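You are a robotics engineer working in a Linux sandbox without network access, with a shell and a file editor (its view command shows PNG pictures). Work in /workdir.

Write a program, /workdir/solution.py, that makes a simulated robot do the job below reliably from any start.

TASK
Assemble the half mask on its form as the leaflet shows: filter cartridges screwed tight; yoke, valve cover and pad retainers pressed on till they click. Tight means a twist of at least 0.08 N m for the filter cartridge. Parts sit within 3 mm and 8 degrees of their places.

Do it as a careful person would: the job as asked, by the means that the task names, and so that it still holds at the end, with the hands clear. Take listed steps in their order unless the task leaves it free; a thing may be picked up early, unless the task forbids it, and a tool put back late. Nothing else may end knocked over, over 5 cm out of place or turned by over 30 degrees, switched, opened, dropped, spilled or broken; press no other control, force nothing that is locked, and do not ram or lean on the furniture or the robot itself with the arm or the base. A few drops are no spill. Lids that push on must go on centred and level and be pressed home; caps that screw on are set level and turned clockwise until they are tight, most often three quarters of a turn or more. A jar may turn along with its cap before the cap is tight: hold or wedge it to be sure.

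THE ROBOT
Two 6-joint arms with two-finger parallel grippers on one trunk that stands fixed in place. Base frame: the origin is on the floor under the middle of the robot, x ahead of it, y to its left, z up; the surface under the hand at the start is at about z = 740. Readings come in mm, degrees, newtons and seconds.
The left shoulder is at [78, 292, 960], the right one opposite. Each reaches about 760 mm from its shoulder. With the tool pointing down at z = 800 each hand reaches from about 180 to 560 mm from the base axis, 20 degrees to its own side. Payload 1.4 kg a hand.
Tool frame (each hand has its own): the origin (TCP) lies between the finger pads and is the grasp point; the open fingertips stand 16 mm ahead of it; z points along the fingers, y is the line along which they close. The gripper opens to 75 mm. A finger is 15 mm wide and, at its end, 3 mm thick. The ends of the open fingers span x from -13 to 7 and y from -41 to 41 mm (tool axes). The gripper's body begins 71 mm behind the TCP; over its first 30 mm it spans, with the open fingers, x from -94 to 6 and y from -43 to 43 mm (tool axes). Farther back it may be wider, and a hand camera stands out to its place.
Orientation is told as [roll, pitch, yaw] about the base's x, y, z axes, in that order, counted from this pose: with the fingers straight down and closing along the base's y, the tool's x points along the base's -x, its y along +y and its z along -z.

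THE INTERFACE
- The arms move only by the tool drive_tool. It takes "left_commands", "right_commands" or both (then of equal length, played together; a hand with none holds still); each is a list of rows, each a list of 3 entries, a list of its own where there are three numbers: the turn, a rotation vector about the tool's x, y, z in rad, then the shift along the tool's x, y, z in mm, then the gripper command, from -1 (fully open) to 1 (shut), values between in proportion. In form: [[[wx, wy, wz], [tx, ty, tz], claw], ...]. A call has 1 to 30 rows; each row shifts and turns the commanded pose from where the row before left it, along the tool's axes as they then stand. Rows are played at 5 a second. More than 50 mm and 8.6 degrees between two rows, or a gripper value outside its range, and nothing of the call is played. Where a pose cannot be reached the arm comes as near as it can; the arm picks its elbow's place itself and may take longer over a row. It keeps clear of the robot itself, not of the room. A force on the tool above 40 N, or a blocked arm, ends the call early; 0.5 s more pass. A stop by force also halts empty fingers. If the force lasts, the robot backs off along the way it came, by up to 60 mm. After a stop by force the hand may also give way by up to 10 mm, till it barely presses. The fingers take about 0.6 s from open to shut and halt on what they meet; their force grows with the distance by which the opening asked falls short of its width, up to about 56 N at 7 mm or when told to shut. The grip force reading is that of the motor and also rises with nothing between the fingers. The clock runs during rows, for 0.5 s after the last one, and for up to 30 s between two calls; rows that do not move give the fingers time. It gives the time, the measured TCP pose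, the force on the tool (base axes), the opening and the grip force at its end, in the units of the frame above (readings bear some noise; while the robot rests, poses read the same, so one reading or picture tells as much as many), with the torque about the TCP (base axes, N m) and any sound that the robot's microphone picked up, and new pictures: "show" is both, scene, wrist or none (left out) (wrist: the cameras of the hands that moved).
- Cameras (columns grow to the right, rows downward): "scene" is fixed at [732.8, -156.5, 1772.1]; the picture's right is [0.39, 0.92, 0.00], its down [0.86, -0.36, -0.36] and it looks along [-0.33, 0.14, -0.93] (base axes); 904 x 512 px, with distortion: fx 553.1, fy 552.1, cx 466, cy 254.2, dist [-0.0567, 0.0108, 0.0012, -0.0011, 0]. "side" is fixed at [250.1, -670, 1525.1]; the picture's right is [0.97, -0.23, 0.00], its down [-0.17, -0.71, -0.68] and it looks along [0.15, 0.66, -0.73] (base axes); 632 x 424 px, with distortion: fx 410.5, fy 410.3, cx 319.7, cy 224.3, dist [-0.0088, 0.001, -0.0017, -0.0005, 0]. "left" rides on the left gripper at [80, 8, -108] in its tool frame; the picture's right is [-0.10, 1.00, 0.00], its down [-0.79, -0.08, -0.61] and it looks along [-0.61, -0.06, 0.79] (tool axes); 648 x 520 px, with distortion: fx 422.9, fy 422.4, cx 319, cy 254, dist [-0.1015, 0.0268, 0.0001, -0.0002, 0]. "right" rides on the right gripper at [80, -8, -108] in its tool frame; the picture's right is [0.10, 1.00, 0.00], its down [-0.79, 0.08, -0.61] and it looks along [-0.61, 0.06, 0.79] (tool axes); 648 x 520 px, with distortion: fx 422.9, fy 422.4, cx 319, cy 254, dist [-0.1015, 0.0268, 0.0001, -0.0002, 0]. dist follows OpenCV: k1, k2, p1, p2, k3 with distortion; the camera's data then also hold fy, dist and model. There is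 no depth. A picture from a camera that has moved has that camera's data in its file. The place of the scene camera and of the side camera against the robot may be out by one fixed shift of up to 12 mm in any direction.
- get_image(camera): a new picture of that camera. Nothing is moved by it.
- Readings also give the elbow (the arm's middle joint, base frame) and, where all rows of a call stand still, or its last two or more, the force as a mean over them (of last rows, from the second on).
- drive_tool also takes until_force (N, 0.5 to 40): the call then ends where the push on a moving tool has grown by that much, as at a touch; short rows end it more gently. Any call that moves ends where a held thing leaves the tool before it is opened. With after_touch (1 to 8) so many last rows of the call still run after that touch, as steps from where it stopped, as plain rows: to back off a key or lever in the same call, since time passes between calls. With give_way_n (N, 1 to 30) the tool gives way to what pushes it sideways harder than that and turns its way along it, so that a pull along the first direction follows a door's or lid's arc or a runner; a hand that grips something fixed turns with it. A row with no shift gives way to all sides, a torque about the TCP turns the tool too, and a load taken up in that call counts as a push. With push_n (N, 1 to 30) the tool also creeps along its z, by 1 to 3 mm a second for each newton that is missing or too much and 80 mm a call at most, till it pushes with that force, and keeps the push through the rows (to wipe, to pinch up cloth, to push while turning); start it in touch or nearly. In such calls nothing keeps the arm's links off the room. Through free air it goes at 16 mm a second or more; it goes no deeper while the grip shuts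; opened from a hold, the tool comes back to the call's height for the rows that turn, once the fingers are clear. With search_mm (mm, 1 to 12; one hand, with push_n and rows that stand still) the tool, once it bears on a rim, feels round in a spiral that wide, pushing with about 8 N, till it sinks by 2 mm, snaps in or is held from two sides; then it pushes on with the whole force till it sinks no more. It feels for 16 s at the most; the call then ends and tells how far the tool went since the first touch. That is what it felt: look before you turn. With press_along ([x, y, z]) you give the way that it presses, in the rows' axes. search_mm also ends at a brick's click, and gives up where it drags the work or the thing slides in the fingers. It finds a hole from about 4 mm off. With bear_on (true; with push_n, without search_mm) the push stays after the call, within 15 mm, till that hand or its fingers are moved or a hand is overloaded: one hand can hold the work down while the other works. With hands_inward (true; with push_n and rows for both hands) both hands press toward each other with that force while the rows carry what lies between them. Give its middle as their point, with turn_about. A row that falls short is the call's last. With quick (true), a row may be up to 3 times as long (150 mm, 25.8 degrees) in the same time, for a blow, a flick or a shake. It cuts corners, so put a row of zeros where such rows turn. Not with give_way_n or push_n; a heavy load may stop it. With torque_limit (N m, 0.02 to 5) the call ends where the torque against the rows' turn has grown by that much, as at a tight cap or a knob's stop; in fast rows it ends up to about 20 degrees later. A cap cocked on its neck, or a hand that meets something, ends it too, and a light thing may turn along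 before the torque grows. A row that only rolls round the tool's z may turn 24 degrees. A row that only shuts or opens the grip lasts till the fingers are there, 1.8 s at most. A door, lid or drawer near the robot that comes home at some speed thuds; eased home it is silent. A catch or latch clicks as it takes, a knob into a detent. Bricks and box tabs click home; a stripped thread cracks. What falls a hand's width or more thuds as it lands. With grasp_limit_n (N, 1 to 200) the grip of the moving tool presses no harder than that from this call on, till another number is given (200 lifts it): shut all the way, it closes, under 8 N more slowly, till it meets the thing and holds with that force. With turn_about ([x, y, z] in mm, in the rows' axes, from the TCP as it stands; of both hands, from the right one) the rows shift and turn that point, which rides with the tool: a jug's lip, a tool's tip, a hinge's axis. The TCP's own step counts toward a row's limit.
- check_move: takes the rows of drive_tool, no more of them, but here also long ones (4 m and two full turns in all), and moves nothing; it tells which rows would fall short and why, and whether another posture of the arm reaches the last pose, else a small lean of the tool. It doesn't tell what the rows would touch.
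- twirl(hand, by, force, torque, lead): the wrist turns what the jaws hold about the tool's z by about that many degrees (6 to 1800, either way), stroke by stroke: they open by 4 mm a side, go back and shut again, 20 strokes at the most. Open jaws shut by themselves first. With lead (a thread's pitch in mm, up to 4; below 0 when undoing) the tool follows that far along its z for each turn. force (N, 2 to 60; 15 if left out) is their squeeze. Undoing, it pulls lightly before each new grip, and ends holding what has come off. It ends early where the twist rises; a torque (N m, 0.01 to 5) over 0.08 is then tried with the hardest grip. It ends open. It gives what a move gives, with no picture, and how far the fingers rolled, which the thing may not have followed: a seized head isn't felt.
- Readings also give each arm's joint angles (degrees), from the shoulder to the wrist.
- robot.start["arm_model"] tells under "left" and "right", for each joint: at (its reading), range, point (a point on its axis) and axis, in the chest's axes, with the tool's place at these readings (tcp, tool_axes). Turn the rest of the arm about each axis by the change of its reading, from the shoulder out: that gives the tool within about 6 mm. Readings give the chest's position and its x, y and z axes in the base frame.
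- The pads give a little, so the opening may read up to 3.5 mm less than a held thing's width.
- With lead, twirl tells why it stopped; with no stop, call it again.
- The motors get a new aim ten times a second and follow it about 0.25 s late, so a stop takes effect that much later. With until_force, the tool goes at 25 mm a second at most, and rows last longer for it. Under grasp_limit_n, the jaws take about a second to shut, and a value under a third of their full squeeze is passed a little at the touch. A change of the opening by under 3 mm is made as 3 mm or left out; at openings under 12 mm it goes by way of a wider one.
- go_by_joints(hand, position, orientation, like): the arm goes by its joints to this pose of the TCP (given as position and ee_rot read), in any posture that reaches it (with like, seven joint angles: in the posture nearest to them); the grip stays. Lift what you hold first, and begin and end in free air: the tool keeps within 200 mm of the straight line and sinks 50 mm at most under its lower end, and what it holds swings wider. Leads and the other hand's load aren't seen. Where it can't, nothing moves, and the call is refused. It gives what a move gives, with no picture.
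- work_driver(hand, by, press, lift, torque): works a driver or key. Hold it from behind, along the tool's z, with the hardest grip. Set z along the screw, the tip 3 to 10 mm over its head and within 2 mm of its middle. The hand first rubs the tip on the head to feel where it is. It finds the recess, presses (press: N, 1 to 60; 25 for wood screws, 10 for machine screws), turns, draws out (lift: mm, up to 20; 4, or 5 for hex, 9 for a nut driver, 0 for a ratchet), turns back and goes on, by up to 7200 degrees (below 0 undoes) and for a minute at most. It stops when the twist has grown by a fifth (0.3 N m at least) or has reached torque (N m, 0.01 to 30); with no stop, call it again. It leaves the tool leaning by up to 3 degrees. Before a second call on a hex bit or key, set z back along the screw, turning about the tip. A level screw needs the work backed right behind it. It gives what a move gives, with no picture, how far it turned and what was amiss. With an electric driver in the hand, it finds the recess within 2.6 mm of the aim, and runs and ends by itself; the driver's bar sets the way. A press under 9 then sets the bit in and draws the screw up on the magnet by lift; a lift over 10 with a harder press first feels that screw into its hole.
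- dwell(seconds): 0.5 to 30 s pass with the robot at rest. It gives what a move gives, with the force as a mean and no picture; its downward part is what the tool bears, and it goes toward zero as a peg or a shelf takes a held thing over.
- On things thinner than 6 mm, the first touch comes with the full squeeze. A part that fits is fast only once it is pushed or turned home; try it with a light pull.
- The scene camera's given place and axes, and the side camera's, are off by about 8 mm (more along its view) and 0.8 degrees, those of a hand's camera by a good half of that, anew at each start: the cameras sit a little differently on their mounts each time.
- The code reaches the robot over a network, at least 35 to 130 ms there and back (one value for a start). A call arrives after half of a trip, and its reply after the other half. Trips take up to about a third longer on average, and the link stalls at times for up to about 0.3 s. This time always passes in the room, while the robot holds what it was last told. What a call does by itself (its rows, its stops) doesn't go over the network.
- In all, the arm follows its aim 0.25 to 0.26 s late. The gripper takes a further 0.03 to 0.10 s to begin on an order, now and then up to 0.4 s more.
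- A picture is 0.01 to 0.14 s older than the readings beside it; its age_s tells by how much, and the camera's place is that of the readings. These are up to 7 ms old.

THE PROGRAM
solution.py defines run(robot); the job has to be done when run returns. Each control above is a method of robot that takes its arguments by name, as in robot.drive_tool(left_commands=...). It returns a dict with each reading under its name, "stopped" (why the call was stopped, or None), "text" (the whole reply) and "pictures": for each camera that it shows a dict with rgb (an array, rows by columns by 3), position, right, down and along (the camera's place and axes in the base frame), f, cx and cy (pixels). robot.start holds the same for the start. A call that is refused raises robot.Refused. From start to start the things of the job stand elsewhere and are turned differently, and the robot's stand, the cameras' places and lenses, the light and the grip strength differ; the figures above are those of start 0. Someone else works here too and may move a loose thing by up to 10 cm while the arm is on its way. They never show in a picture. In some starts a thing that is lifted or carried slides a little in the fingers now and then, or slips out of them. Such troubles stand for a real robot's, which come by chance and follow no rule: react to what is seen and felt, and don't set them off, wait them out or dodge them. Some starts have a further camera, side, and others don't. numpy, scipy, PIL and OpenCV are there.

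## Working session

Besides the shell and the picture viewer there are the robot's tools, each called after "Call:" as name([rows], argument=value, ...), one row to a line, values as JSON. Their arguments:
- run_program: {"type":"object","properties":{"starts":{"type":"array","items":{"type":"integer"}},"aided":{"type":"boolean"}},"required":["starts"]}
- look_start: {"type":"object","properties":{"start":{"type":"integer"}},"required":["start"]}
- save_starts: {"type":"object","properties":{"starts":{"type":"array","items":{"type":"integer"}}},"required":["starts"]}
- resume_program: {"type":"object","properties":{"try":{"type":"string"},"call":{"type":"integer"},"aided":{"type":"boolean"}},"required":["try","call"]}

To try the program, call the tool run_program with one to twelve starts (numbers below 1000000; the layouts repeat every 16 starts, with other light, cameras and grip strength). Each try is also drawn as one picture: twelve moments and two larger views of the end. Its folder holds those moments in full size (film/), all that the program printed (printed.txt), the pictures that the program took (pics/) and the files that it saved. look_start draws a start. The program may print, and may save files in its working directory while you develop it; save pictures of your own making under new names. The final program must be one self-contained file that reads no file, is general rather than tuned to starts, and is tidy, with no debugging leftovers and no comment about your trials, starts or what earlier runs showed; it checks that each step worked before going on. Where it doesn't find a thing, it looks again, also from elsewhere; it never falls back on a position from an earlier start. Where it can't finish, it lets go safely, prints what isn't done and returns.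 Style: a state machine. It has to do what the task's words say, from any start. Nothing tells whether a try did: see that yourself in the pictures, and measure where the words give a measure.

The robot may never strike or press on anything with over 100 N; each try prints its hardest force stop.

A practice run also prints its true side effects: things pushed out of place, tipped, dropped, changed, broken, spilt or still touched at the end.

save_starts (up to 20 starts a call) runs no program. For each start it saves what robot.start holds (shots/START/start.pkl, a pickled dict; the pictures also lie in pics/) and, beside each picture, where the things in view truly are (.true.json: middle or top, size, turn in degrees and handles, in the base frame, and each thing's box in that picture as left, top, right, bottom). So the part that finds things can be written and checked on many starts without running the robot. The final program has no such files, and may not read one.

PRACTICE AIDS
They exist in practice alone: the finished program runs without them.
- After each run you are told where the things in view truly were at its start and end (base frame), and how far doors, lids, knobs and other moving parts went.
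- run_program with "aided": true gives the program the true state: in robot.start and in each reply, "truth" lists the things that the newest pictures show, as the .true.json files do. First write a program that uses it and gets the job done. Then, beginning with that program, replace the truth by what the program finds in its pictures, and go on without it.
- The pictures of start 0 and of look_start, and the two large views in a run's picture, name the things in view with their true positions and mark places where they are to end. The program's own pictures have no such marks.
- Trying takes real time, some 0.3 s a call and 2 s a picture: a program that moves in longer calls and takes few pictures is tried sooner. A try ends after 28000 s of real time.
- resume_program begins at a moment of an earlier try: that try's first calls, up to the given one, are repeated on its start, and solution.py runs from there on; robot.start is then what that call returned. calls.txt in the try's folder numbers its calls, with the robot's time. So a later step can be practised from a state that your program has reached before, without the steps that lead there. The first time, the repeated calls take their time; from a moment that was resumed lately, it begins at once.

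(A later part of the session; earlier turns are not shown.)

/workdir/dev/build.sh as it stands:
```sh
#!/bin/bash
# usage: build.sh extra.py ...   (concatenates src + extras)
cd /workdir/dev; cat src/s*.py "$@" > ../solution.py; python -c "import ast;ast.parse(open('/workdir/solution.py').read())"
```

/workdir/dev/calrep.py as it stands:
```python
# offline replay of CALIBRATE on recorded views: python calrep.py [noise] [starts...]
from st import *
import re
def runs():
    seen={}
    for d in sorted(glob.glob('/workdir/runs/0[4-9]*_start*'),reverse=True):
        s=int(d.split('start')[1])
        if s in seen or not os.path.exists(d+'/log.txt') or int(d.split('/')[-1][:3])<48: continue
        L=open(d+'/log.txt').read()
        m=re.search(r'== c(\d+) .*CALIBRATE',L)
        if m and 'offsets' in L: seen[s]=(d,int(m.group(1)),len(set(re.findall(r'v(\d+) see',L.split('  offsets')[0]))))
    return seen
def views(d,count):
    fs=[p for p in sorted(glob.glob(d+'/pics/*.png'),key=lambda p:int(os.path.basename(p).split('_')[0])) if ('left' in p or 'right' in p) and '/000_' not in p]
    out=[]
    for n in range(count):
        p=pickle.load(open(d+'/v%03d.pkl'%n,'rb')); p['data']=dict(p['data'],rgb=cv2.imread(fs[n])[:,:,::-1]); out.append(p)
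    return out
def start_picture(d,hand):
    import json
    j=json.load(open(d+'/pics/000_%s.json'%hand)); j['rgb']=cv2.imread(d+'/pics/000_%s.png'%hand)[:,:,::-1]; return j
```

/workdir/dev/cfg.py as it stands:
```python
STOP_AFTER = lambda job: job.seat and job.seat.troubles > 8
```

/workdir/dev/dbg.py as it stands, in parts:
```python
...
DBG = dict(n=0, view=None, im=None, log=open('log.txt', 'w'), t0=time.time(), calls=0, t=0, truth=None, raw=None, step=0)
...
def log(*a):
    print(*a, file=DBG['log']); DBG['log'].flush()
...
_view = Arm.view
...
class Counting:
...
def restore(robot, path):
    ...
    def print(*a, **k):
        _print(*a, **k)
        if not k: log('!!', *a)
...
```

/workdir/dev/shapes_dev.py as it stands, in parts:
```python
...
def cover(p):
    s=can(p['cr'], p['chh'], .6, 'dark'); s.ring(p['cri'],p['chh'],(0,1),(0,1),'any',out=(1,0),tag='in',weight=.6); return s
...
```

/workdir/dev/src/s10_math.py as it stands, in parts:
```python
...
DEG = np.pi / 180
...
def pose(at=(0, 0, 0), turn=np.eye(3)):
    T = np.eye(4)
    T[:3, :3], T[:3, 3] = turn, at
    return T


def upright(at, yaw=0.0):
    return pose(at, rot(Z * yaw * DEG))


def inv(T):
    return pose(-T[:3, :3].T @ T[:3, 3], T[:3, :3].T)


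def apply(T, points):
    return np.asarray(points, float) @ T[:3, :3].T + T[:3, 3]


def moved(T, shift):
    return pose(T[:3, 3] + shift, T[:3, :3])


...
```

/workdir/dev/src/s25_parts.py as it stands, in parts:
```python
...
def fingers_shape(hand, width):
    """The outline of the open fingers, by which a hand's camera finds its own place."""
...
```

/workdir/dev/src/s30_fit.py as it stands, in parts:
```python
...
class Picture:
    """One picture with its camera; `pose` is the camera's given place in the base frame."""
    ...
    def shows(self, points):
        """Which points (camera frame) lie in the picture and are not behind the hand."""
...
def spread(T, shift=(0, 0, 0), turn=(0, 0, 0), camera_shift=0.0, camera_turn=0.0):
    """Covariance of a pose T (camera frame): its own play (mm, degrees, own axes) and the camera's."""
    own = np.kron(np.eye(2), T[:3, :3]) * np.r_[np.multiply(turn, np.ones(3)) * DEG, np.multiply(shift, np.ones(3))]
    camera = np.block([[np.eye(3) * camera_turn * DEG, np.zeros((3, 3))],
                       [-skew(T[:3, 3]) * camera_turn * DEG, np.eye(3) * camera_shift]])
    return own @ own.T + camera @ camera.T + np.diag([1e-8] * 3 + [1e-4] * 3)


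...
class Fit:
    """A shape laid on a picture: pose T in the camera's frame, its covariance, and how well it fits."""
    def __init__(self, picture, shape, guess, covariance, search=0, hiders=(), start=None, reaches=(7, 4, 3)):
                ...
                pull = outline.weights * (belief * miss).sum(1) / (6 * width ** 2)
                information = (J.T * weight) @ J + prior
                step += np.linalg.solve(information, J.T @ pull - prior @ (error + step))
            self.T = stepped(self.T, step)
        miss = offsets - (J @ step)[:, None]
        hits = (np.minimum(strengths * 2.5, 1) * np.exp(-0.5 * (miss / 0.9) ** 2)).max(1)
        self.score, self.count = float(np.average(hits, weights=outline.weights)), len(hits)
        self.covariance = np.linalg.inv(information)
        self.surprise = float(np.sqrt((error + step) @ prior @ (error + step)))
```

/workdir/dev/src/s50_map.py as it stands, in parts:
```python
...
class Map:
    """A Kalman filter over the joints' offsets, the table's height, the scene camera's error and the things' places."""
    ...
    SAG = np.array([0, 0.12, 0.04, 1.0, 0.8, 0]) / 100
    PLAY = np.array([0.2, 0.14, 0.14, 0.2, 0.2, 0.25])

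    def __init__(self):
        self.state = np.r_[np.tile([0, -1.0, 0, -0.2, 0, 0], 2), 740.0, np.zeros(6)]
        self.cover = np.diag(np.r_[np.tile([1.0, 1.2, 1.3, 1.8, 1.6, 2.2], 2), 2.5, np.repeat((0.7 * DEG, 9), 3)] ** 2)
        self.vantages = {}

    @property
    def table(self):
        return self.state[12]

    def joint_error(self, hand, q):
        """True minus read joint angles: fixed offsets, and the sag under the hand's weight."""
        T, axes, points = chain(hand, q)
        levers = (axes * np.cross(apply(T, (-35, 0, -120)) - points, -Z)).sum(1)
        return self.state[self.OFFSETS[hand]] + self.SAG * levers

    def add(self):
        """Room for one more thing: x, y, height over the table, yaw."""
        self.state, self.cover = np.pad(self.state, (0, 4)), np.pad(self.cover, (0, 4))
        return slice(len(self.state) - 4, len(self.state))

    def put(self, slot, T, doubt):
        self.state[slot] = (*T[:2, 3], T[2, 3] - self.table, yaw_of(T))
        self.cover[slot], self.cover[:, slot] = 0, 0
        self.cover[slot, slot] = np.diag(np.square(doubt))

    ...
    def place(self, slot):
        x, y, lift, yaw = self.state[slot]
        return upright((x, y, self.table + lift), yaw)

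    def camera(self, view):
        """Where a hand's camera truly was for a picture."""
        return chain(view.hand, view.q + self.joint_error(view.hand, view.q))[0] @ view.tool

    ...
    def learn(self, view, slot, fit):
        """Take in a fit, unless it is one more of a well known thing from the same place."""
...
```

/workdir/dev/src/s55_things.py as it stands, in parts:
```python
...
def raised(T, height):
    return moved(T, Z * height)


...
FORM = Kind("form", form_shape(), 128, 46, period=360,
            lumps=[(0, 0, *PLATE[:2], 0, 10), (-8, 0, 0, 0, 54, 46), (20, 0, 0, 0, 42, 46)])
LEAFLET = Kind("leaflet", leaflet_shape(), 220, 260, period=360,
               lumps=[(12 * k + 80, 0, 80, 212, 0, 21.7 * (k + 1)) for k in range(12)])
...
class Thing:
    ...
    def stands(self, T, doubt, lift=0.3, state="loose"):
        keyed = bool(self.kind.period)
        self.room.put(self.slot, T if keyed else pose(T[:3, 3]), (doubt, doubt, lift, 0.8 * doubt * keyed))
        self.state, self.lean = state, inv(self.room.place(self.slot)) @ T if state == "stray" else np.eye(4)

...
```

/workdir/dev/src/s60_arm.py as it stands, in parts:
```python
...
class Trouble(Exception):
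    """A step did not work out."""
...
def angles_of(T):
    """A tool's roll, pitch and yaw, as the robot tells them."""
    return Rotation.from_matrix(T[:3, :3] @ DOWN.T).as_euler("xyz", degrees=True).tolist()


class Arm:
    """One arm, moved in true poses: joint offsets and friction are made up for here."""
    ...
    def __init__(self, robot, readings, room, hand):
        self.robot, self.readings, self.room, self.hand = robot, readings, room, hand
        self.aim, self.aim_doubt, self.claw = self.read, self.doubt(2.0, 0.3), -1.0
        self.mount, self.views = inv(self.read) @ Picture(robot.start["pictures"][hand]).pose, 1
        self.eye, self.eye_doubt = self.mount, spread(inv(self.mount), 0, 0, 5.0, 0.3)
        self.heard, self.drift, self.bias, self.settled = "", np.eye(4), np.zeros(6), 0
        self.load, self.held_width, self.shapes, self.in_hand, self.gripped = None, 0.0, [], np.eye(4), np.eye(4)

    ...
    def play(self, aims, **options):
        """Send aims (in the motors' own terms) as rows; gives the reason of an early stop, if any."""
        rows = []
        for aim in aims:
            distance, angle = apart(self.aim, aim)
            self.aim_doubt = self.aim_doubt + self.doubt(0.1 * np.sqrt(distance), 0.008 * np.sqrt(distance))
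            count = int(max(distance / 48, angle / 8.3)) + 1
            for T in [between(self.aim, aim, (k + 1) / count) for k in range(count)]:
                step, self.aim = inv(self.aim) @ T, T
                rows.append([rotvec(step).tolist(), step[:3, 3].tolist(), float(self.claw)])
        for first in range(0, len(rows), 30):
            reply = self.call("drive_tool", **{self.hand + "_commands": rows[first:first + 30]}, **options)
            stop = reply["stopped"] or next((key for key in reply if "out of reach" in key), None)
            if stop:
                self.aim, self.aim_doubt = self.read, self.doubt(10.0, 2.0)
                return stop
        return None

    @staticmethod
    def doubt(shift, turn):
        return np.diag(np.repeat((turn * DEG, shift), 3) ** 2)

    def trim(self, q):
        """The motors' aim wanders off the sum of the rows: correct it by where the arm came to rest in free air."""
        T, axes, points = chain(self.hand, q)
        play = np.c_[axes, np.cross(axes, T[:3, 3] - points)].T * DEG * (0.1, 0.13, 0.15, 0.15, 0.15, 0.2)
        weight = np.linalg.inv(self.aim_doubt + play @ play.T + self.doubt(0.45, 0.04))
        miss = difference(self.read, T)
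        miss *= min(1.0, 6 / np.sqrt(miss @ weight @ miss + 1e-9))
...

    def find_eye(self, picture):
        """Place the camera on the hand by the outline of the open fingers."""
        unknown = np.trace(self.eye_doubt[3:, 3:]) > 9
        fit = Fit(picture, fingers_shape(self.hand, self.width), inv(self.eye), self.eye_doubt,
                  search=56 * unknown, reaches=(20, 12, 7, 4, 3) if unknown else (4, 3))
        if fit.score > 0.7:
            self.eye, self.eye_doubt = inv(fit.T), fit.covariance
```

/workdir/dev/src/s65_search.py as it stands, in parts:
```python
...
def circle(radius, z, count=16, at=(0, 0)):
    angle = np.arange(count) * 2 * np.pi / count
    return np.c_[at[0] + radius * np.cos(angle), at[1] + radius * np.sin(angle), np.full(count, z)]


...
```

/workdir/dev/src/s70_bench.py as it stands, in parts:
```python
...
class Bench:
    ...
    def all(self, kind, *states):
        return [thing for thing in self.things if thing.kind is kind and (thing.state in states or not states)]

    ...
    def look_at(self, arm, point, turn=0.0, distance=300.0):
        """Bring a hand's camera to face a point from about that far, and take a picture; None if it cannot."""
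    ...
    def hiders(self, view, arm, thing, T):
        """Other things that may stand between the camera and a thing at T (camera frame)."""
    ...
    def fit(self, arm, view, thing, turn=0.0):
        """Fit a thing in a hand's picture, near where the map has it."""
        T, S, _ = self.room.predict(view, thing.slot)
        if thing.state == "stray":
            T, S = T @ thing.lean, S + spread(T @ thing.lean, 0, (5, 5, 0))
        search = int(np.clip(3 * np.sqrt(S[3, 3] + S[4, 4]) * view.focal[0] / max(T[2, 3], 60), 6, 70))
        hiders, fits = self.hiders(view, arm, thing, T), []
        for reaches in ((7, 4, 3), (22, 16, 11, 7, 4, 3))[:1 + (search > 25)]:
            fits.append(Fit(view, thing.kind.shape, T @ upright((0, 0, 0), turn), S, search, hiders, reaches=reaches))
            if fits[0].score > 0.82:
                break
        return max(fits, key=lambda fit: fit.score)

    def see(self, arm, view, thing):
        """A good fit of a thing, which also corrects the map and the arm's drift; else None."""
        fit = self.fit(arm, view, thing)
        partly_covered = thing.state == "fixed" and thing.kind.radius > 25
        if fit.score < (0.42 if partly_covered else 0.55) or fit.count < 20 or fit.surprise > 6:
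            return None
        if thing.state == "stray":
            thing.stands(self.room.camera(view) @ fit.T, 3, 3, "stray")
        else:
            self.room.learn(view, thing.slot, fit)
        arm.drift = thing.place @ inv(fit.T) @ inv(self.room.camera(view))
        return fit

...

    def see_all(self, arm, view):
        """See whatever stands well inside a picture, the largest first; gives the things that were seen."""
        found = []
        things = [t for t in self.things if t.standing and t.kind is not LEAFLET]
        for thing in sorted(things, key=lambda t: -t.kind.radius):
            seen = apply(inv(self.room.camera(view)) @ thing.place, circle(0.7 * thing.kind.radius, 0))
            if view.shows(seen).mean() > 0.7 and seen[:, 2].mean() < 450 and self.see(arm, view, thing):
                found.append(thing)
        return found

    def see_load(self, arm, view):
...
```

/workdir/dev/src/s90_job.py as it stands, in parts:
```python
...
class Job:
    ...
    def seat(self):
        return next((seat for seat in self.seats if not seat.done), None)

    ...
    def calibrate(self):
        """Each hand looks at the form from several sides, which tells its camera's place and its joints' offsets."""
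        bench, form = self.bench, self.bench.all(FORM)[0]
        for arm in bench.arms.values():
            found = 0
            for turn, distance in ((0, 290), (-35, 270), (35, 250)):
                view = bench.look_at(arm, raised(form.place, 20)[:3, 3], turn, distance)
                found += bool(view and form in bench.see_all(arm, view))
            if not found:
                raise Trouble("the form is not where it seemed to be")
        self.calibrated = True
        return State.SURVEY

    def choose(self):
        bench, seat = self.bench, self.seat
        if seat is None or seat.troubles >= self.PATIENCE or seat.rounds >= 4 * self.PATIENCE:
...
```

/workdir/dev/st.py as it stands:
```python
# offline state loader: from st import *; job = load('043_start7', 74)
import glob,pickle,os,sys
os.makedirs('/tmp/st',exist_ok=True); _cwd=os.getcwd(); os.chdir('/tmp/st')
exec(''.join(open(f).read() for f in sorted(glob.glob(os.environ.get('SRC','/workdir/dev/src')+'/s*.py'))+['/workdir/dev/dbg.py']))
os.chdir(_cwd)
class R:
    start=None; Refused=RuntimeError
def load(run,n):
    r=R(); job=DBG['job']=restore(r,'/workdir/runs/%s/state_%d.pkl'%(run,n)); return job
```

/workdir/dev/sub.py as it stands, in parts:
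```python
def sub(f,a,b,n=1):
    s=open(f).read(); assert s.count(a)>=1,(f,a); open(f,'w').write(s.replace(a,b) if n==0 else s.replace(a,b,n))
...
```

```bash
cd /workdir/dev; grep -n "see_all\|eye_doubt" src/*.py dbg.py; python - <<'E'
from sub import *
sub(A, """        self.eye, self.eye_doubt = self.mount, spread(inv(self.mount), 0, 0, 5.0, 0.3)
""", """        self.eye, self.eye_doubt = self.mount, spread(inv(self.mount), 0, 0, (3.5, 3.5, 7.5), 0.3)
""")
sub(A, """    def find_eye(self, picture):
        \"\"\"Place the camera on the hand by the outline of the open fingers.\"\"\"
        unknown = np.trace(self.eye_doubt[3:, 3:]) > 9
        fit = Fit(picture, fingers_shape(self.hand, self.width), inv(self.eye), self.eye_doubt,
                  search=56 * unknown, reaches=(20, 12, 7, 4, 3) if unknown else (4, 3))
        if fit.score > 0.7:
            self.eye, self.eye_doubt = inv(fit.T), fit.covariance
""", """    @property
    def eye_found(self):
        return np.trace(self.eye_doubt[3:, 3:]) < 9

    def find_eye(self, picture):
        \"\"\"Place the camera on the hand by the outline of the open fingers. At first it may be far out along its view.\"\"\"
        shape, T = fingers_shape(self.hand, self.width), inv(self.eye)
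        search, reaches, depths = (0, (4, 3), [0]) if self.eye_found else (56, (20, 12, 7, 4, 3), [0, -9, 9, -17, 17])
        fit = best_fit(Fit(picture, shape, T, self.eye_doubt, search, (), raised(T, far), reaches) for far in depths)
        if fit.score > 0.7:
            self.eye, self.eye_doubt = inv(fit.T), fit.covariance
""")
sub(F, """        self.surprise = float(np.sqrt((error + step) @ prior @ (error + step)))
""", """        self.surprise = float(np.sqrt((error + step) @ prior @ (error + step)))


def best_fit(attempts):
    \"\"\"The first of the fits that is plainly right, else the best of them all.\"\"\"
    fits = []
    for fit in attempts:
        if fit.score > 0.82:
            return fit
        fits.append(fit)
    return max(fits, key=lambda fit: fit.score)
""")
sub(B, """        hiders, fits = self.hiders(view, arm, thing, T), []
        for reaches in ((7, 4, 3), (22, 16, 11, 7, 4, 3))[:1 + (search > 25)]:
            fits.append(Fit(view, thing.kind.shape, T @ upright((0, 0, 0), turn), S, search, hiders, reaches=reaches))
            if fits[0].score > 0.82:
                break
        return max(fits, key=lambda fit: fit.score)
""", """        hiders, guess, attempts = self.hiders(view, arm, thing, T), T @ upright((0, 0, 0), turn), [(0, (7, 4, 3))]
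        if search > 25:
            attempts += [(far, (22, 16, 11, 7, 4, 3)) for far in ((0, -0.1, 0.1) if thing.kind is FORM else (0,))]
        return best_fit(Fit(view, thing.kind.shape, guess, S, search, hiders, moved(guess, far * T[:3, 3]), reaches)
                        for far, reaches in attempts)
""")
sub(B, """        \"\"\"A good fit of a thing, which also corrects the map and the arm's drift; else None.\"\"\"
""", """        \"\"\"A good fit of a thing, which is also taken in; else None.\"\"\"
""")
sub(B, """            return None
        if thing.state == "stray":
            thing.stands(self.room.camera(view) @ fit.T, 3, 3, "stray")
        else:
            self.room.learn(view, thing.slot, fit)
        arm.drift = thing.place @ inv(fit.T) @ inv(self.room.camera(view))
        return fit
""", """            return None
        self.take_in(arm, view, thing, fit)
        return fit

    def take_in(self, arm, view, thing, fit):
        \"\"\"Correct the map and the arm's drift by a fit.\"\"\"
        if thing.state == "stray":
            thing.stands(self.room.camera(view) @ fit.T, 3, 3, "stray")
        else:
            self.room.learn(view, thing.slot, fit)
        arm.drift = thing.place @ inv(fit.T) @ inv(self.room.camera(view))
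""")
sub(B, """    def see_all(self, arm, view):
        \"\"\"See whatever stands well inside a picture, the largest first; gives the things that were seen.\"\"\"
        found = []
        things = [t for t in self.things if t.standing and t.kind is not LEAFLET]
        for thing in sorted(things, key=lambda t: -t.kind.radius):
            seen = apply(inv(self.room.camera(view)) @ thing.place, circle(0.7 * thing.kind.radius, 0))
            if view.shows(seen).mean() > 0.7 and seen[:, 2].mean() < 450 and self.see(arm, view, thing):
                found.append(thing)
        return found
""", """    def see_loose(self, arm, view):
        \"\"\"See the loose things that stand well inside a picture, the largest first.\"\"\"
        for thing in sorted((t for t in self.things if t.state == "loose"), key=lambda t: -t.kind.radius):
            seen = apply(inv(self.room.camera(view)) @ thing.place, circle(0.7 * thing.kind.radius, 0))
            if view.shows(seen).mean() > 0.7 and seen[:, 2].mean() < 450:
                self.see(arm, view, thing)
""")
sub(J, """        \"\"\"Each hand looks at the form from several sides, which tells its camera's place and its joints' offsets.\"\"\"
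        bench, form = self.bench, self.bench.all(FORM)[0]
        for arm in bench.arms.values():
            found = 0
            for turn, distance in ((0, 290), (-35, 270), (35, 250)):
                view = bench.look_at(arm, raised(form.place, 20)[:3, 3], turn, distance)
                found += bool(view and form in bench.see_all(arm, view))
            if not found:
                raise Trouble("the form is not where it seemed to be")
        self.calibrated = True
""", """        \"\"\"Each hand looks at the form from several sides, which tells its camera's place and its joints' offsets.
        All else builds on these fits, so they have to be good ones.\"\"\"
        bench, form, ready = self.bench, self.bench.all(FORM)[0], set()
        for arm, (turn, distance) in itertools.product(bench.arms.values(), ((0, 290), (-35, 270), (35, 250))):
            view = bench.look_at(arm, raised(form.place, 20)[:3, 3], turn, distance)
            fit = view and arm.eye_found and bench.fit(arm, view, form)
            if fit and fit.count > 100 and fit.score > 0.78 - 0.05 * self.seat.troubles:
                bench.take_in(arm, view, form, fit)
                bench.see_loose(arm, view)
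                ready.add(arm)
        if len(ready) < len(bench.arms):
            raise Trouble("a hand does not see the form well")
        self.calibrated = True
""")
sub(M, """np.tile([1.0, 1.2, 1.3, 1.8, 1.6, 2.2], 2), 2.5, np.repeat((0.7 * DEG, 9), 3)""", """np.tile([1.4, 1.2, 1.3, 2.4, 1.6, 2.7], 2), 2.5, np.repeat((0.8 * DEG, 9), 3)""")
E
cat sub.py; awk 'length>120{print FILENAME": "FNR}' src/*.py; grep -n "def spread" -A7 src/s30_fit.py
```

```text
src/s60_arm.py:39:        self.eye, self.eye_doubt = self.mount, spread(inv(self.mount), 0, 0, 5.0, 0.3)
src/s60_arm.py:267:        if self.width > 60 and np.trace(self.eye_doubt[3:, 3:]) > 0.02:
src/s60_arm.py:274:        unknown = np.trace(self.eye_doubt[3:, 3:]) > 9
src/s60_arm.py:275:        fit = Fit(picture, fingers_shape(self.hand, self.width), inv(self.eye), self.eye_doubt,
src/s60_arm.py:278:            self.eye, self.eye_doubt = inv(fit.T), fit.covariance
src/s70_bench.py:202:    def see_all(self, arm, view):
src/s90_job.py:75:                found += bool(view and form in bench.see_all(arm, view))
def sub(f,a,b,n=1):
    s=open(f).read(); assert s.count(a)>=1,(f,a); open(f,'w').write(s.replace(a,b) if n==0 else s.replace(a,b,n))
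A,B,J,P,T,S,M,F,PT=['src/'+n+'.py' for n in 's60_arm s70_bench s90_job s80_plan s55_things s65_search s50_map s30_fit s25_parts'.split()]
src/s60_arm.py: 277
126:def spread(T, shift=(0, 0, 0), turn=(0, 0, 0), camera_shift=0.0, camera_turn=0.0):
127-    """Covariance of a pose T (camera frame): its own play (mm, degrees, own axes) and the camera's."""
128-    own = np.kron(np.eye(2), T[:3, :3]) * np.r_[np.multiply(turn, np.ones(3)) * DEG, np.multiply(shift, np.ones(3))]
129-    camera = np.block([[np.eye(3) * camera_turn * DEG, np.zeros((3, 3))],
130-                       [-skew(T[:3, 3]) * camera_turn * DEG, np.eye(3) * camera_shift]])
131-    return own @ own.T + camera @ camera.T + np.diag([1e-8] * 3 + [1e-4] * 3)
132-
133-
```

```bash
cd /workdir/dev; python - <<'E'
from sub import *
sub(A,"Place the camera on the hand by the outline of the open fingers. At first it may be far out along its view.","Place the camera on the hand by the open fingers' outline. At first it may be far out along its view.")
E
cat > cal9.py <<'E'
from calrep import *
import sys
DBG['log']=open('/tmp/st/log9_%s.txt'%sys.argv[1],'w'); os.chdir('/tmp/st')
rows=[]
for s,(d,c,n) in sorted(runs().items()):
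    if s<128: continue
    V=views(d,6); job=DBG['job']=restore(R(),d+'/state_%d.pkl'%c); b=job.bench
    fresh=Map(); k=19; b.room.cover[:13,:13]=fresh.cover[:13,:13]
    for a in b.arms.values(): a.eye_doubt=Arm(R(),a.readings,b.room,a.hand).eye_doubt if False else spread(inv(a.mount),0,0,(3.5,3.5,7.5) if sys.argv[1]=='new' else 5.0,.3)
    it=iter(V)
    def look_at(arm,*a):
        p=next(it); assert p['hand']==arm.hand
        read=Picture(p['data']).pose@inv(p['mount']); arm.mount=p['mount']; arm.drift=np.eye(4)
        arm.readings.update({arm.hand+'_position':read[:3,3],arm.hand+'_ee_rot':angles_of(read),arm.hand+'_grip_width':p['width']})
        arm.call=lambda *a,**k:{'pictures':{arm.hand:p['data']}}
        v=_view(arm); v.n=0; return v
    from st import _view
    b.look_at=look_at; log('START',s)
    try: job.calibrate()
    except Trouble as e: print(s,e)
    truth=V[0]['truth'] or V[3]['truth']; errs=[]
    T=[t for p in V for t in (p['truth'] or [])]
    for t in b.things:
        if t.state=='loose' and b.room.cover[t.slot,t.slot][0,0]<25 and T:
            errs.append(min(np.hypot(*(np.array(x['centre'][:2])-t.place[:2,3])) for x in T))
    rows.append((s,np.mean(errs) if errs else np.nan,b.room.table,len(errs)))
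    if s==195: print(rows[-1],b.all(FORM)[0].place[:3,3],b.room.state[:13])
r=np.array(rows); print(sys.argv[1],len(r),'err mean',np.nanmean(r[:,1]),'max',np.sort(r[~np.isnan(r[:,1]),1])[-4:],'table sd',r[:,2].std())
E
(SRC=/workdir/dev/bak/src_063 python cal9.py old & python cal9.py new; wait) 2>&1 | tail -20; sed -n '/START 195/,$p' /tmp/st/log9_new.txt | cut -c1-120; grep -c FAIL /tmp/st/log9_*.txt
```

```text
(195, np.float64(14.27296033722912), np.float64(739.4614885923917), 6) [ 563.01 -107.07  739.37] [ -2.86  -0.02  -0.76   1.76  -1.45   2.6    1.26  -1.19   0.23  -3.37  -0.6   -0.85 739.46]
new 45 err mean 10.106725574560484 max [16.03 17.18 17.36 18.94] table sd 0.4622979440035472
(195, np.float64(4.462080811486182), np.float64(741.1296759986062), 5) [ 559.03 -122.25  741.25] [ -1.03  -1.09   0.14   1.39  -0.15   2.42   0.19   0.34  -0.87  -3.35   0.18   0.96 741.13]
old 45 err mean 9.558733988710157 max [15.36 16.84 16.91 18.67] table sd 0.6439194432209675
START 195
    v000 see retainer OK s 0.93 n 312 sur 1.4 at [ 511.4 -294.8  739.6] 0.0 drift [-0.4  0.4 -0.8]
    v000 see dust pad OK s 0.89 n 105 sur 0.7 at [ 385.1 -169.8  739.6] 0.0 drift [-0.1  0.3 -0.4]
    v000 see inlet valve OK s 0.98 n 67 sur 0.4 at [ 492.3 -225.7  739.6] 0.0 drift [-0.   0.2 -0.2]
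    v000 see dust pad OK s 0.90 n 107 sur 0.4 at [ 385.5 -169.5  739.5] 0.0 drift [-0.5 -0.2 -0.4]
    v000 see dust pad OK s 0.96 n 70 sur 0.3 at [ 326.9 -293.   739.5] 0.0 drift [-0.1  0.  -0.2]
    v000 see inlet valve OK s 0.98 n 63 sur 0.3 at [ 492.3 -226.9  739.5] 0.0 drift [-0.3 -0.1 -0.1]
    v000 see retainer OK s 0.93 n 313 sur 1.1 at [ 508.4 -296.8  739.4] 0.0 drift [-0.4  0.4 -0.7]
    v000 see dust pad OK s 0.87 n 88 sur 0.4 at [ 385.1 -170.6  739.4] 0.0 drift [-0.   0.3 -0.5]
    v000 see inlet valve OK s 0.97 n 68 sur 0.3 at [ 492.2 -227.6  739.3] 0.0 drift [ 0.   0.3 -0.1]
    v000 see facepiece OK s 0.79 n 333 sur 1.5 at [577.9  68.4 739.8] -65.7 drift [-0.   0.  -0.4]
    v000 see facepiece OK s 0.82 n 356 sur 0.9 at [577.6  68.7 739.7] -65.5 drift [-0.3  0.1 -0.9]
    v000 see retainer OK s 0.92 n 257 sur 1.3 at [ 521.7 -286.4  739.7] 0.0 drift [-0.8  0.4 -0.6]
    v000 see inlet valve OK s 0.96 n 68 sur 0.5 at [ 504.1 -216.9  739.7] 0.0 drift [-0.1 -0.5  0. ]
    v000 see facepiece OK s 0.77 n 601 sur 1.0 at [577.5  69.3 739.5] -65.1 drift [-0.2 -0.4 -0.3]
    v000 see cartridge OK s 0.92 n 204 sur 0.4 at [376.1 -65.5 739.5] 0.0 drift [ 0.1  0.  -0. ]
/tmp/st/log9_new.txt:5
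/tmp/st/log9_old.txt:8
```

```bash
cd /workdir/dev; ./build.sh dbg.py cfg.py; cp -r src bak/src_065; awk 'length>120{print FILENAME": "FNR}' src/*.py
```

```text
(no output)
```

Call:
run_program(starts=[195,204,205,206,207,208,209,210,211,212,213,214], aided=true)

```text
start 195: the program ran to its end; ended at 1264 s after 805 calls; force stops 0; side effects: none; picture: runs/065_start195/film.png
truly, at the start (base frame, mm): mask facepiece middle [572.0, 56.0, 773.0], turned -156.0 degrees; inlet valve middle [638.0, 265.0, 748.0], turned 142.0 degrees; inlet valve middle [495.0, -227.0, 748.0], turned 132.0 degrees; outlet valve middle [521.0, 258.0, 748.0], turned 155.0 degrees; dust pad middle [389.0, -171.0, 745.0], turned -22.0 degrees; dust pad middle [330.0, -295.0, 745.0], turned -136.0 degrees; valve cover middle [322.0, 153.0, 752.0], turned 65.0 degrees; strap yoke middle [683.0, 183.0, 746.0], turned -162.0 degrees; filter cartridge middle [571.0, -432.0, 758.0], turned -112.0 degrees; pad retainer middle [513.0, -299.0, 747.0], turned 121.0 degrees; filter cartridge middle [368.0, -75.0, 758.0], turned -174.0 degrees; pad retainer middle [729.0, -427.0, 747.0], turned -69.0 degrees; yellow wedge middle [493.0, -709.0, 753.0], turned 180.0 degrees
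truly, at the end (base frame, mm): mask facepiece middle [554.0, -120.0, 783.0], turned -90.0 degrees; inlet valve middle [557.0, -159.0, 820.0], turned 68.0 degrees; inlet valve middle [557.0, -80.0, 820.0], turned -133.0 degrees; outlet valve middle [515.0, -120.0, 820.0], turned 118.0 degrees; dust pad middle [557.0, -79.0, 844.0], turned -9.0 degrees; dust pad middle [556.0, -159.0, 844.0], turned -113.0 degrees; valve cover middle [514.0, -120.0, 821.0], turned 27.0 degrees; strap yoke middle [595.0, -120.0, 808.0], turned 89.0 degrees; filter cartridge middle [556.0, -80.0, 826.0], turned 110.0 degrees; pad retainer middle [556.0, -80.0, 845.0], turned 156.0 degrees; filter cartridge middle [556.0, -160.0, 826.0], turned -22.0 degrees; pad retainer middle [556.0, -160.0, 845.0], turned -34.0 degrees

start 204: the program ran to its end; ended at 1310 s after 883 calls; force stops 0; side effects: none; picture: runs/065_start204/film.png
truly, at the start (base frame, mm): mask facepiece middle [552.0, 253.0, 773.0], turned -40.0 degrees; inlet valve middle [388.0, 46.0, 748.0], turned 1.0 degrees; inlet valve middle [426.0, -7.0, 748.0], turned 156.0 degrees; outlet valve middle [329.0, 108.0, 748.0], turned 18.0 degrees; dust pad middle [688.0, -478.0, 745.0], turned -120.0 degrees; dust pad middle [654.0, -345.0, 745.0], turned -113.0 degrees; valve cover middle [462.0, 119.0, 752.0], turned -8.0 degrees; strap yoke middle [604.0, 414.0, 746.0], turned -9.0 degrees; filter cartridge middle [606.0, -200.0, 758.0], turned 12.0 degrees; pad retainer middle [501.0, -189.0, 747.0], turned -158.0 degrees; filter cartridge middle [309.0, -245.0, 758.0], turned -3.0 degrees; pad retainer middle [573.0, -333.0, 747.0], turned -176.0 degrees; yellow wedge middle [493.0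, -609.0, 753.0], turned 180.0 degrees; red wedge middle [475.0, -722.0, 753.0], turned -3.0 degrees; red wedge middle [590.0, -609.0, 753.0], turned 0.0 degrees
truly, at the end (base frame, mm): mask facepiece middle [554.0, -20.0, 783.0], turned -91.0 degrees; inlet valve middle [556.0, 20.0, 820.0], turned -41.0 degrees; inlet valve middle [555.0, -59.0, 820.0], turned 159.0 degrees; outlet valve middle [513.0, -19.0, 820.0], turned -13.0 degrees; dust pad middle [555.0, -60.0, 844.0], turned -74.0 degrees; dust pad middle [557.0, 20.0, 844.0], turned -69.0 degrees; valve cover middle [514.0, -19.0, 821.0], turned -26.0 degrees; strap yoke middle [595.0, -21.0, 808.0], turned -91.0 degrees; filter cartridge middle [556.0, 20.0, 826.0], turned -150.0 degrees; pad retainer middle [555.0, -60.0, 845.0], turned -149.0 degrees; filter cartridge middle [555.0, -60.0, 826.0], turned 144.0 degrees; pad retainer middle [556.0, 20.0, 845.0], turned -135.0 degrees; yellow wedge middle [493.0, -609.0, 753.0], turned 180.0 degrees
FETCH: the inlet valve is not where it was
SCREW: something is in the hand's way

start 205: the program ran to its end; ended at 1274 s after 821 calls; force stops 0; side effects: none; picture: runs/065_start205/film.png
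truly, at the start (base frame, mm): mask facepiece middle [603.0, 138.0, 773.0], turned 111.0 degrees; inlet valve middle [397.0, 166.0, 748.0], turned -103.0 degrees; inlet valve middle [299.0, 114.0, 748.0], turned 46.0 degrees; outlet valve middle [570.0, 252.0, 748.0], turned 147.0 degrees; dust pad middle [366.0, -353.0, 745.0], turned -71.0 degrees; dust pad middle [470.0, -385.0, 745.0], turned 20.0 degrees; valve cover middle [501.0, 351.0, 752.0], turned -121.0 degrees; strap yoke middle [463.0, 45.0, 746.0], turned -118.0 degrees; filter cartridge middle [465.0, -238.0, 758.0], turned -53.0 degrees; pad retainer middle [308.0, -182.0, 747.0], turned 152.0 degrees; filter cartridge middle [375.0, -34.0, 758.0], turned 165.0 degrees; pad retainer middle [624.0, -316.0, 747.0], turned 80.0 degrees
truly, at the end (base frame, mm): mask facepiece middle [554.0, -70.0, 783.0], turned -91.0 degrees; inlet valve middle [555.0, -111.0, 820.0], turned -150.0 degrees; inlet valve middle [558.0, -31.0, 820.0], turned 10.0 degrees; outlet valve middle [514.0, -70.0, 820.0], turned 108.0 degrees; dust pad middle [555.0, -110.0, 844.0], turned -36.0 degrees; dust pad middle [557.0, -31.0, 844.0], turned 64.0 degrees; valve cover middle [514.0, -69.0, 821.0], turned -169.0 degrees; strap yoke middle [595.0, -71.0, 808.0], turned -91.0 degrees; filter cartridge middle [555.0, -110.0, 826.0], turned 124.0 degrees; pad retainer middle [555.0, -110.0, 845.0], turned 142.0 degrees; filter cartridge middle [557.0, -30.0, 826.0], turned -33.0 degrees; pad retainer middle [557.0, -30.0, 845.0], turned 109.0 degrees; yellow wedge middle [493.0, -659.0, 753.0], turned 180.0 degrees
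STAGE: the facepiece slipped out of the fingers

start 206: the program ran to its end; ended at 1175 s after 767 calls; force stops 0; side effects: none; picture: runs/065_start206/film.png
truly, at the start (base frame, mm): mask facepiece middle [381.0, 169.0, 773.0], turned -22.0 degrees; inlet valve middle [516.0, 225.0, 748.0], turned -171.0 degrees; inlet valve middle [560.0, -41.0, 748.0], turned -68.0 degrees; outlet valve middle [695.0, 475.0, 748.0], turned 32.0 degrees; dust pad middle [495.0, -74.0, 745.0], turned 173.0 degrees; dust pad middle [244.0, -157.0, 745.0], turned -17.0 degrees; valve cover middle [544.0, 394.0, 752.0], turned 111.0 degrees; strap yoke middle [532.0, 315.0, 746.0], turned -23.0 degrees; filter cartridge middle [474.0, -226.0, 758.0], turned -111.0 degrees; pad retainer middle [335.0, -117.0, 747.0], turned 58.0 degrees; filter cartridge middle [741.0, -185.0, 758.0], turned -122.0 degrees; pad retainer middle [336.0, -309.0, 747.0], turned -28.0 degrees; yellow wedge middle [493.0, -509.0, 753.0], turned 180.0 degrees; red wedge middle [475.0, -622.0, 753.0], turned -3.0 degrees; red wedge middle [590.0, -509.0, 753.0], turned 0.0 degrees; purple wedge middle [608.0, -622.0, 753.0], turned 177.0 degrees
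truly, at the end (base frame, mm): mask facepiece middle [554.0, 80.0, 783.0], turned -91.0 degrees; inlet valve middle [557.0, 119.0, 820.0], turned 179.0 degrees; inlet valve middle [557.0, 40.0, 820.0], turned -65.0 degrees; outlet valve middle [514.0, 80.0, 820.0], turned -38.0 degrees; dust pad middle [556.0, 119.0, 844.0], turned -166.0 degrees; dust pad middle [557.0, 40.0, 844.0], turned 114.0 degrees; valve cover middle [514.0, 80.0, 821.0], turned 76.0 degrees; strap yoke middle [595.0, 79.0, 808.0], turned -91.0 degrees; filter cartridge middle [556.0, 40.0, 826.0], turned 69.0 degrees; pad retainer middle [557.0, 120.0, 845.0], turned 88.0 degrees; filter cartridge middle [557.0, 120.0, 826.0], turned 136.0 degrees; pad retainer middle [556.0, 40.0, 845.0], turned -68.0 degrees; yellow wedge middle [493.0, -509.0, 753.0], turned 180.0 degrees; red wedge middle [475.0, -622.0, 753.0], turned -3.0 degrees; red wedge middle [590.0, -509.0, 753.0], turned 0.0 degrees

start 207: the program ran to its end; ended at 1429 s after 933 calls; force stops 0; side effects: none; picture: runs/065_start207/film.png
truly, at the start (base frame, mm): mask facepiece middle [318.0, -46.0, 773.0], turned 35.0 degrees; inlet valve middle [733.0, 323.0, 748.0], turned -65.0 degrees; inlet valve middle [470.0, 241.0, 748.0], turned 160.0 degrees; outlet valve middle [496.0, 116.0, 748.0], turned -102.0 degrees; dust pad middle [503.0, -476.0, 745.0], turned -107.0 degrees; dust pad middle [619.0, -178.0, 745.0], turned -67.0 degrees; valve cover middle [678.0, 16.0, 752.0], turned 29.0 degrees; strap yoke middle [370.0, 209.0, 746.0], turned 169.0 degrees; filter cartridge middle [744.0, -292.0, 758.0], turned -34.0 degrees; pad retainer middle [479.0, -184.0, 747.0], turned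 -32.0 degrees; filter cartridge middle [379.0, -254.0, 758.0], turned -136.0 degrees; pad retainer middle [415.0, -356.0, 747.0], turned -65.0 degrees
truly, at the end (base frame, mm): mask facepiece middle [554.0, -20.0, 783.0], turned -91.0 degrees; inlet valve middle [556.0, -60.0, 820.0], turned -130.0 degrees; inlet valve middle [558.0, 20.0, 820.0], turned 145.0 degrees; outlet valve middle [515.0, -19.0, 820.0], turned -123.0 degrees; dust pad middle [558.0, 20.0, 844.0], turned -46.0 degrees; dust pad middle [556.0, -59.0, 844.0], turned -52.0 degrees; valve cover middle [514.0, -19.0, 821.0], turned 25.0 degrees; strap yoke middle [595.0, -21.0, 808.0], turned 89.0 degrees; filter cartridge middle [555.0, -60.0, 826.0], turned -165.0 degrees; pad retainer middle [557.0, 20.0, 845.0], turned -24.0 degrees; filter cartridge middle [557.0, 20.0, 826.0], turned 70.0 degrees; pad retainer middle [555.0, -60.0, 845.0], turned -25.0 degrees; yellow wedge middle [493.0, -609.0, 753.0], turned 180.0 degrees
FETCH: the fingers met the inlet valve badly, at 0 mm

start 208: the program ran to its end; ended at 1287 s after 885 calls; force stops 0; side effects: none; picture: runs/065_start208/film.png
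truly, at the start (base frame, mm): mask facepiece middle [590.0, 153.0, 773.0], turned -89.0 degrees; inlet valve middle [447.0, 154.0, 748.0], turned 134.0 degrees; inlet valve middle [475.0, 327.0, 748.0], turned -105.0 degrees; outlet valve middle [601.0, 333.0, 748.0], turned -16.0 degrees; dust pad middle [479.0, -238.0, 745.0], turned -161.0 degrees; dust pad middle [655.0, -242.0, 745.0], turned -26.0 degrees; valve cover middle [478.0, 404.0, 752.0], turned -105.0 degrees; strap yoke middle [436.0, 254.0, 746.0], turned 157.0 degrees; filter cartridge middle [302.0, 35.0, 758.0], turned 129.0 degrees; pad retainer middle [370.0, -372.0, 747.0], turned -13.0 degrees; filter cartridge middle [317.0, -79.0, 758.0], turned 15.0 degrees; pad retainer middle [554.0, -184.0, 747.0], turned 179.0 degrees
truly, at the end (base frame, mm): mask facepiece middle [554.0, -20.0, 783.0], turned -91.0 degrees; inlet valve middle [556.0, -59.0, 820.0], turned 107.0 degrees; inlet valve middle [557.0, 20.0, 820.0], turned -142.0 degrees; outlet valve middle [515.0, -19.0, 820.0], turned -57.0 degrees; dust pad middle [557.0, 19.0, 844.0], turned -131.0 degrees; dust pad middle [555.0, -61.0, 844.0], turned -5.0 degrees; valve cover middle [514.0, -19.0, 821.0], turned -157.0 degrees; strap yoke middle [595.0, -21.0, 808.0], turned 88.0 degrees; filter cartridge middle [557.0, 20.0, 826.0], turned -73.0 degrees; pad retainer middle [555.0, -60.0, 845.0], turned 32.0 degrees; filter cartridge middle [555.0, -60.0, 826.0], turned 159.0 degrees; pad retainer middle [557.0, 20.0, 845.0], turned -166.0 degrees; yellow wedge middle [493.0, -609.0, 753.0], turned 180.0 degrees
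OFFER: the cartridge does not come to rest over its seat
FETCH: the cartridge is not where it was

start 209: the program ran to its end; ended at 2043 s after 287 calls; force stops 0; side effects: none; picture: runs/065_start209/film.png
truly, at the start (base frame, mm): mask facepiece middle [506.0, 289.0, 773.0], turned -43.0 degrees; inlet valve middle [543.0, 38.0, 748.0], turned -155.0 degrees; inlet valve middle [643.0, -25.0, 748.0], turned -124.0 degrees; outlet valve middle [573.0, 127.0, 748.0], turned -45.0 degrees; dust pad middle [560.0, -311.0, 745.0], turned -152.0 degrees; dust pad middle [270.0, -260.0, 745.0], turned -14.0 degrees; valve cover middle [272.0, 78.0, 752.0], turned -111.0 degrees; strap yoke middle [624.0, 222.0, 746.0], turned -95.0 degrees; filter cartridge middle [457.0, -241.0, 758.0], turned -162.0 degrees; pad retainer middle [462.0, -346.0, 747.0], turned 83.0 degrees; filter cartridge middle [359.0, -166.0, 758.0], turned -68.0 degrees; pad retainer middle [465.0, -464.0, 747.0], turned -10.0 degrees; yellow wedge middle [493.0, -709.0, 753.0], turned 180.0 degrees
truly, at the end (base frame, mm): 
OFFER: the facepiece slipped out of the fingers
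CHOOSE: no facepiece is to be seen
FETCH: the facepiece is not where it was
CHOOSE: no facepiece is to be seen
FETCH: the facepiece is not where it was
CHOOSE: no facepiece is to be seen

start 210: the program ran to its end; ended at 1296 s after 777 calls; force stops 0; side effects: none; picture: runs/065_start210/film.png
truly, at the start (base frame, mm): mask facepiece middle [633.0, 300.0, 773.0], turned 149.0 degrees; inlet valve middle [327.0, 161.0, 748.0], turned -161.0 degrees; inlet valve middle [446.0, 60.0, 748.0], turned 131.0 degrees; outlet valve middle [335.0, -32.0, 748.0], turned -93.0 degrees; dust pad middle [288.0, -360.0, 745.0], turned -158.0 degrees; dust pad middle [359.0, -157.0, 745.0], turned -48.0 degrees; valve cover middle [373.0, 268.0, 752.0], turned 112.0 degrees; strap yoke middle [429.0, -10.0, 746.0], turned -168.0 degrees; filter cartridge middle [326.0, -487.0, 758.0], turned -140.0 degrees; pad retainer middle [625.0, -466.0, 747.0], turned -179.0 degrees; filter cartridge middle [360.0, -580.0, 758.0], turned -178.0 degrees; pad retainer middle [575.0, -328.0, 747.0], turned 55.0 degrees
truly, at the end (base frame, mm): mask facepiece middle [554.0, -120.0, 783.0], turned -91.0 degrees; inlet valve middle [555.0, -160.0, 820.0], turned 147.0 degrees; inlet valve middle [557.0, -81.0, 820.0], turned 110.0 degrees; outlet valve middle [514.0, -119.0, 820.0], turned -122.0 degrees; dust pad middle [555.0, -160.0, 844.0], turned -85.0 degrees; dust pad middle [556.0, -81.0, 844.0], turned -48.0 degrees; valve cover middle [514.0, -119.0, 821.0], turned 24.0 degrees; strap yoke middle [595.0, -121.0, 808.0], turned -91.0 degrees; filter cartridge middle [556.0, -160.0, 826.0], turned 84.0 degrees; pad retainer middle [556.0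, -160.0, 845.0], turned -144.0 degrees; filter cartridge middle [557.0, -80.0, 826.0], turned 65.0 degrees; pad retainer middle [557.0, -80.0, 845.0], turned 85.0 degrees

start 211: the program ran to its end; ended at 1393 s after 891 calls; force stops 0; side effects: none; picture: runs/065_start211/film.png
truly, at the start (base frame, mm): mask facepiece middle [572.0, 56.0, 773.0], turned -156.0 degrees; inlet valve middle [638.0, 265.0, 748.0], turned 142.0 degrees; inlet valve middle [495.0, -227.0, 748.0], turned 132.0 degrees; outlet valve middle [521.0, 258.0, 748.0], turned 155.0 degrees; dust pad middle [389.0, -171.0, 745.0], turned -22.0 degrees; dust pad middle [330.0, -295.0, 745.0], turned -136.0 degrees; valve cover middle [322.0, 153.0, 752.0], turned 65.0 degrees; strap yoke middle [683.0, 183.0, 746.0], turned -162.0 degrees; filter cartridge middle [571.0, -432.0, 758.0], turned -112.0 degrees; pad retainer middle [513.0, -299.0, 747.0], turned 121.0 degrees; filter cartridge middle [368.0, -75.0, 758.0], turned -174.0 degrees; pad retainer middle [729.0, -427.0, 747.0], turned -69.0 degrees
truly, at the end (base frame, mm): mask facepiece middle [554.0, -121.0, 783.0], turned -91.0 degrees; inlet valve middle [555.0, -160.0, 820.0], turned 73.0 degrees; inlet valve middle [556.0, -81.0, 820.0], turned -122.0 degrees; outlet valve middle [514.0, -119.0, 820.0], turned 114.0 degrees; dust pad middle [557.0, -81.0, 844.0], turned -8.0 degrees; dust pad middle [555.0, -161.0, 844.0], turned -122.0 degrees; valve cover middle [514.0, -120.0, 821.0], turned 25.0 degrees; strap yoke middle [595.0, -121.0, 808.0], turned 89.0 degrees; filter cartridge middle [556.0, -161.0, 826.0], turned 88.0 degrees; pad retainer middle [557.0, -81.0, 845.0], turned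 146.0 degrees; filter cartridge middle [557.0, -81.0, 826.0], turned -2.0 degrees; pad retainer middle [556.0, -161.0, 845.0], turned -44.0 degrees
FETCH: the yoke is not where it was

start 212: the program ran to its end; ended at 1476 s after 946 calls; force stops 0; side effects: none; picture: runs/065_start212/film.png
truly, at the start (base frame, mm): mask facepiece middle [514.0, 201.0, 773.0], turned 164.0 degrees; inlet valve middle [670.0, 222.0, 748.0], turned -19.0 degrees; inlet valve middle [364.0, 174.0, 748.0], turned -176.0 degrees; outlet valve middle [526.0, 342.0, 748.0], turned 57.0 degrees; dust pad middle [352.0, 17.0, 745.0], turned -83.0 degrees; dust pad middle [501.0, -179.0, 745.0], turned 177.0 degrees; valve cover middle [579.0, 382.0, 752.0], turned 178.0 degrees; strap yoke middle [757.0, 355.0, 746.0], turned -67.0 degrees; filter cartridge middle [432.0, 52.0, 758.0], turned -171.0 degrees; pad retainer middle [493.0, -420.0, 747.0], turned 139.0 degrees; filter cartridge middle [407.0, -175.0, 758.0], turned -44.0 degrees; pad retainer middle [774.0, -307.0, 747.0], turned 93.0 degrees
truly, at the end (base frame, mm): mask facepiece middle [555.0, -20.0, 783.0], turned -90.0 degrees; inlet valve middle [557.0, -60.0, 820.0], turned -45.0 degrees; inlet valve middle [557.0, 20.0, 820.0], turned 179.0 degrees; outlet valve middle [515.0, -20.0, 820.0], turned 18.0 degrees; dust pad middle [557.0, 20.0, 844.0], turned -63.0 degrees; dust pad middle [557.0, -59.0, 844.0], turned -167.0 degrees; valve cover middle [515.0, -20.0, 821.0], turned 133.0 degrees; strap yoke middle [596.0, -20.0, 808.0], turned -89.0 degrees; filter cartridge middle [557.0, -60.0, 826.0], turned 3.0 degrees; pad retainer middle [556.0, 20.0, 845.0], turned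 -176.0 degrees; filter cartridge middle [556.0, 20.0, 826.0], turned 150.0 degrees; pad retainer middle [557.0, -60.0, 845.0], turned 113.0 degrees; yellow wedge middle [493.0, -609.0, 753.0], turned 180.0 degrees
OFFER: the dust pad does not go on

start 213: the program ran to its end; ended at 1333 s after 808 calls; force stops 0; side effects: none; picture: runs/065_start213/film.png
truly, at the start (base frame, mm): mask facepiece middle [326.0, 177.0, 773.0], turned -85.0 degrees; inlet valve middle [362.0, 288.0, 748.0], turned 16.0 degrees; inlet valve middle [475.0, 474.0, 748.0], turned -10.0 degrees; outlet valve middle [266.0, 282.0, 748.0], turned 108.0 degrees; dust pad middle [441.0, 37.0, 745.0], turned -65.0 degrees; dust pad middle [491.0, -53.0, 745.0], turned 95.0 degrees; valve cover middle [630.0, 423.0, 752.0], turned -81.0 degrees; strap yoke middle [540.0, 315.0, 746.0], turned 8.0 degrees; filter cartridge middle [618.0, 11.0, 758.0], turned -122.0 degrees; pad retainer middle [422.0, -255.0, 747.0], turned -45.0 degrees; filter cartridge middle [328.0, 55.0, 758.0], turned 41.0 degrees; pad retainer middle [566.0, -236.0, 747.0], turned 31.0 degrees; yellow wedge middle [493.0, -409.0, 753.0], turned 180.0 degrees; red wedge middle [475.0, -522.0, 753.0], turned -3.0 degrees; red wedge middle [590.0, -409.0, 753.0], turned 0.0 degrees; yellow wedge middle [493.0, -635.0, 753.0], turned -177.0 degrees
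truly, at the end (base frame, mm): mask facepiece middle [555.0, 180.0, 783.0], turned -91.0 degrees; inlet valve middle [556.0, 141.0, 820.0], turned 0.0 degrees; inlet valve middle [558.0, 219.0, 820.0], turned -42.0 degrees; dust pad middle [556.0, 220.0, 844.0], turned -42.0 degrees; dust pad middle [556.0, 139.0, 844.0], turned 105.0 degrees; valve cover middle [515.0, 180.0, 821.0], turned -103.0 degrees; strap yoke middle [596.0, 179.0, 808.0], turned -90.0 degrees; filter cartridge middle [556.0, 140.0, 826.0], turned 81.0 degrees; pad retainer middle [556.0, 140.0, 845.0], turned 15.0 degrees; filter cartridge middle [557.0, 220.0, 826.0], turned 138.0 degrees; pad retainer middle [557.0, 220.0, 845.0], turned 89.0 degrees; yellow wedge middle [493.0, -409.0, 753.0], turned 180.0 degrees; red wedge middle [475.0, -522.0, 753.0], turned -3.0 degrees; yellow wedge middle [493.0, -635.0, 753.0], turned -177.0 degrees; red wedge middle [590.0, -409.0, 753.0], turned 0.0 degrees; purple wedge middle [608.0, -523.0, 753.0], turned 177.0 degrees
FETCH: the yoke is not where it was
OFFER: the cartridge slipped out of the fingers

start 214: the program ran to its end; ended at 1117 s after 732 calls; force stops 0; side effects: none; picture: runs/065_start214/film.png
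truly, at the start (base frame, mm): mask facepiece middle [584.0, 98.0, 773.0], turned -93.0 degrees; inlet valve middle [474.0, 23.0, 748.0], turned 118.0 degrees; inlet valve middle [416.0, 12.0, 748.0], turned -50.0 degrees; outlet valve middle [517.0, 232.0, 748.0], turned 135.0 degrees; dust pad middle [379.0, -85.0, 745.0], turned 36.0 degrees; dust pad middle [336.0, -224.0, 745.0], turned -86.0 degrees; valve cover middle [344.0, -3.0, 752.0], turned 90.0 degrees; strap yoke middle [325.0, 112.0, 746.0], turned -60.0 degrees; filter cartridge middle [470.0, -255.0, 758.0], turned -6.0 degrees; pad retainer middle [241.0, -309.0, 747.0], turned 74.0 degrees; filter cartridge middle [478.0, -375.0, 758.0], turned 152.0 degrees; pad retainer middle [597.0, -337.0, 747.0], turned 102.0 degrees
truly, at the end (base frame, mm): mask facepiece middle [554.0, -120.0, 783.0], turned -91.0 degrees; inlet valve middle [556.0, -159.0, 820.0], turned 95.0 degrees; inlet valve middle [556.0, -80.0, 820.0], turned -69.0 degrees; outlet valve middle [515.0, -119.0, 820.0], turned 97.0 degrees; dust pad middle [556.0, -80.0, 844.0], turned 33.0 degrees; dust pad middle [555.0, -160.0, 844.0], turned -80.0 degrees; valve cover middle [514.0, -119.0, 821.0], turned 66.0 degrees; strap yoke middle [595.0, -120.0, 808.0], turned -90.0 degrees; filter cartridge middle [556.0, -160.0, 826.0], turned 160.0 degrees; pad retainer middle [556.0, -160.0, 845.0], turned -175.0 degrees; filter cartridge middle [557.0, -80.0, 826.0], turned 8.0 degrees; pad retainer middle [557.0, -80.0, 845.0], turned 127.0 degrees
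```

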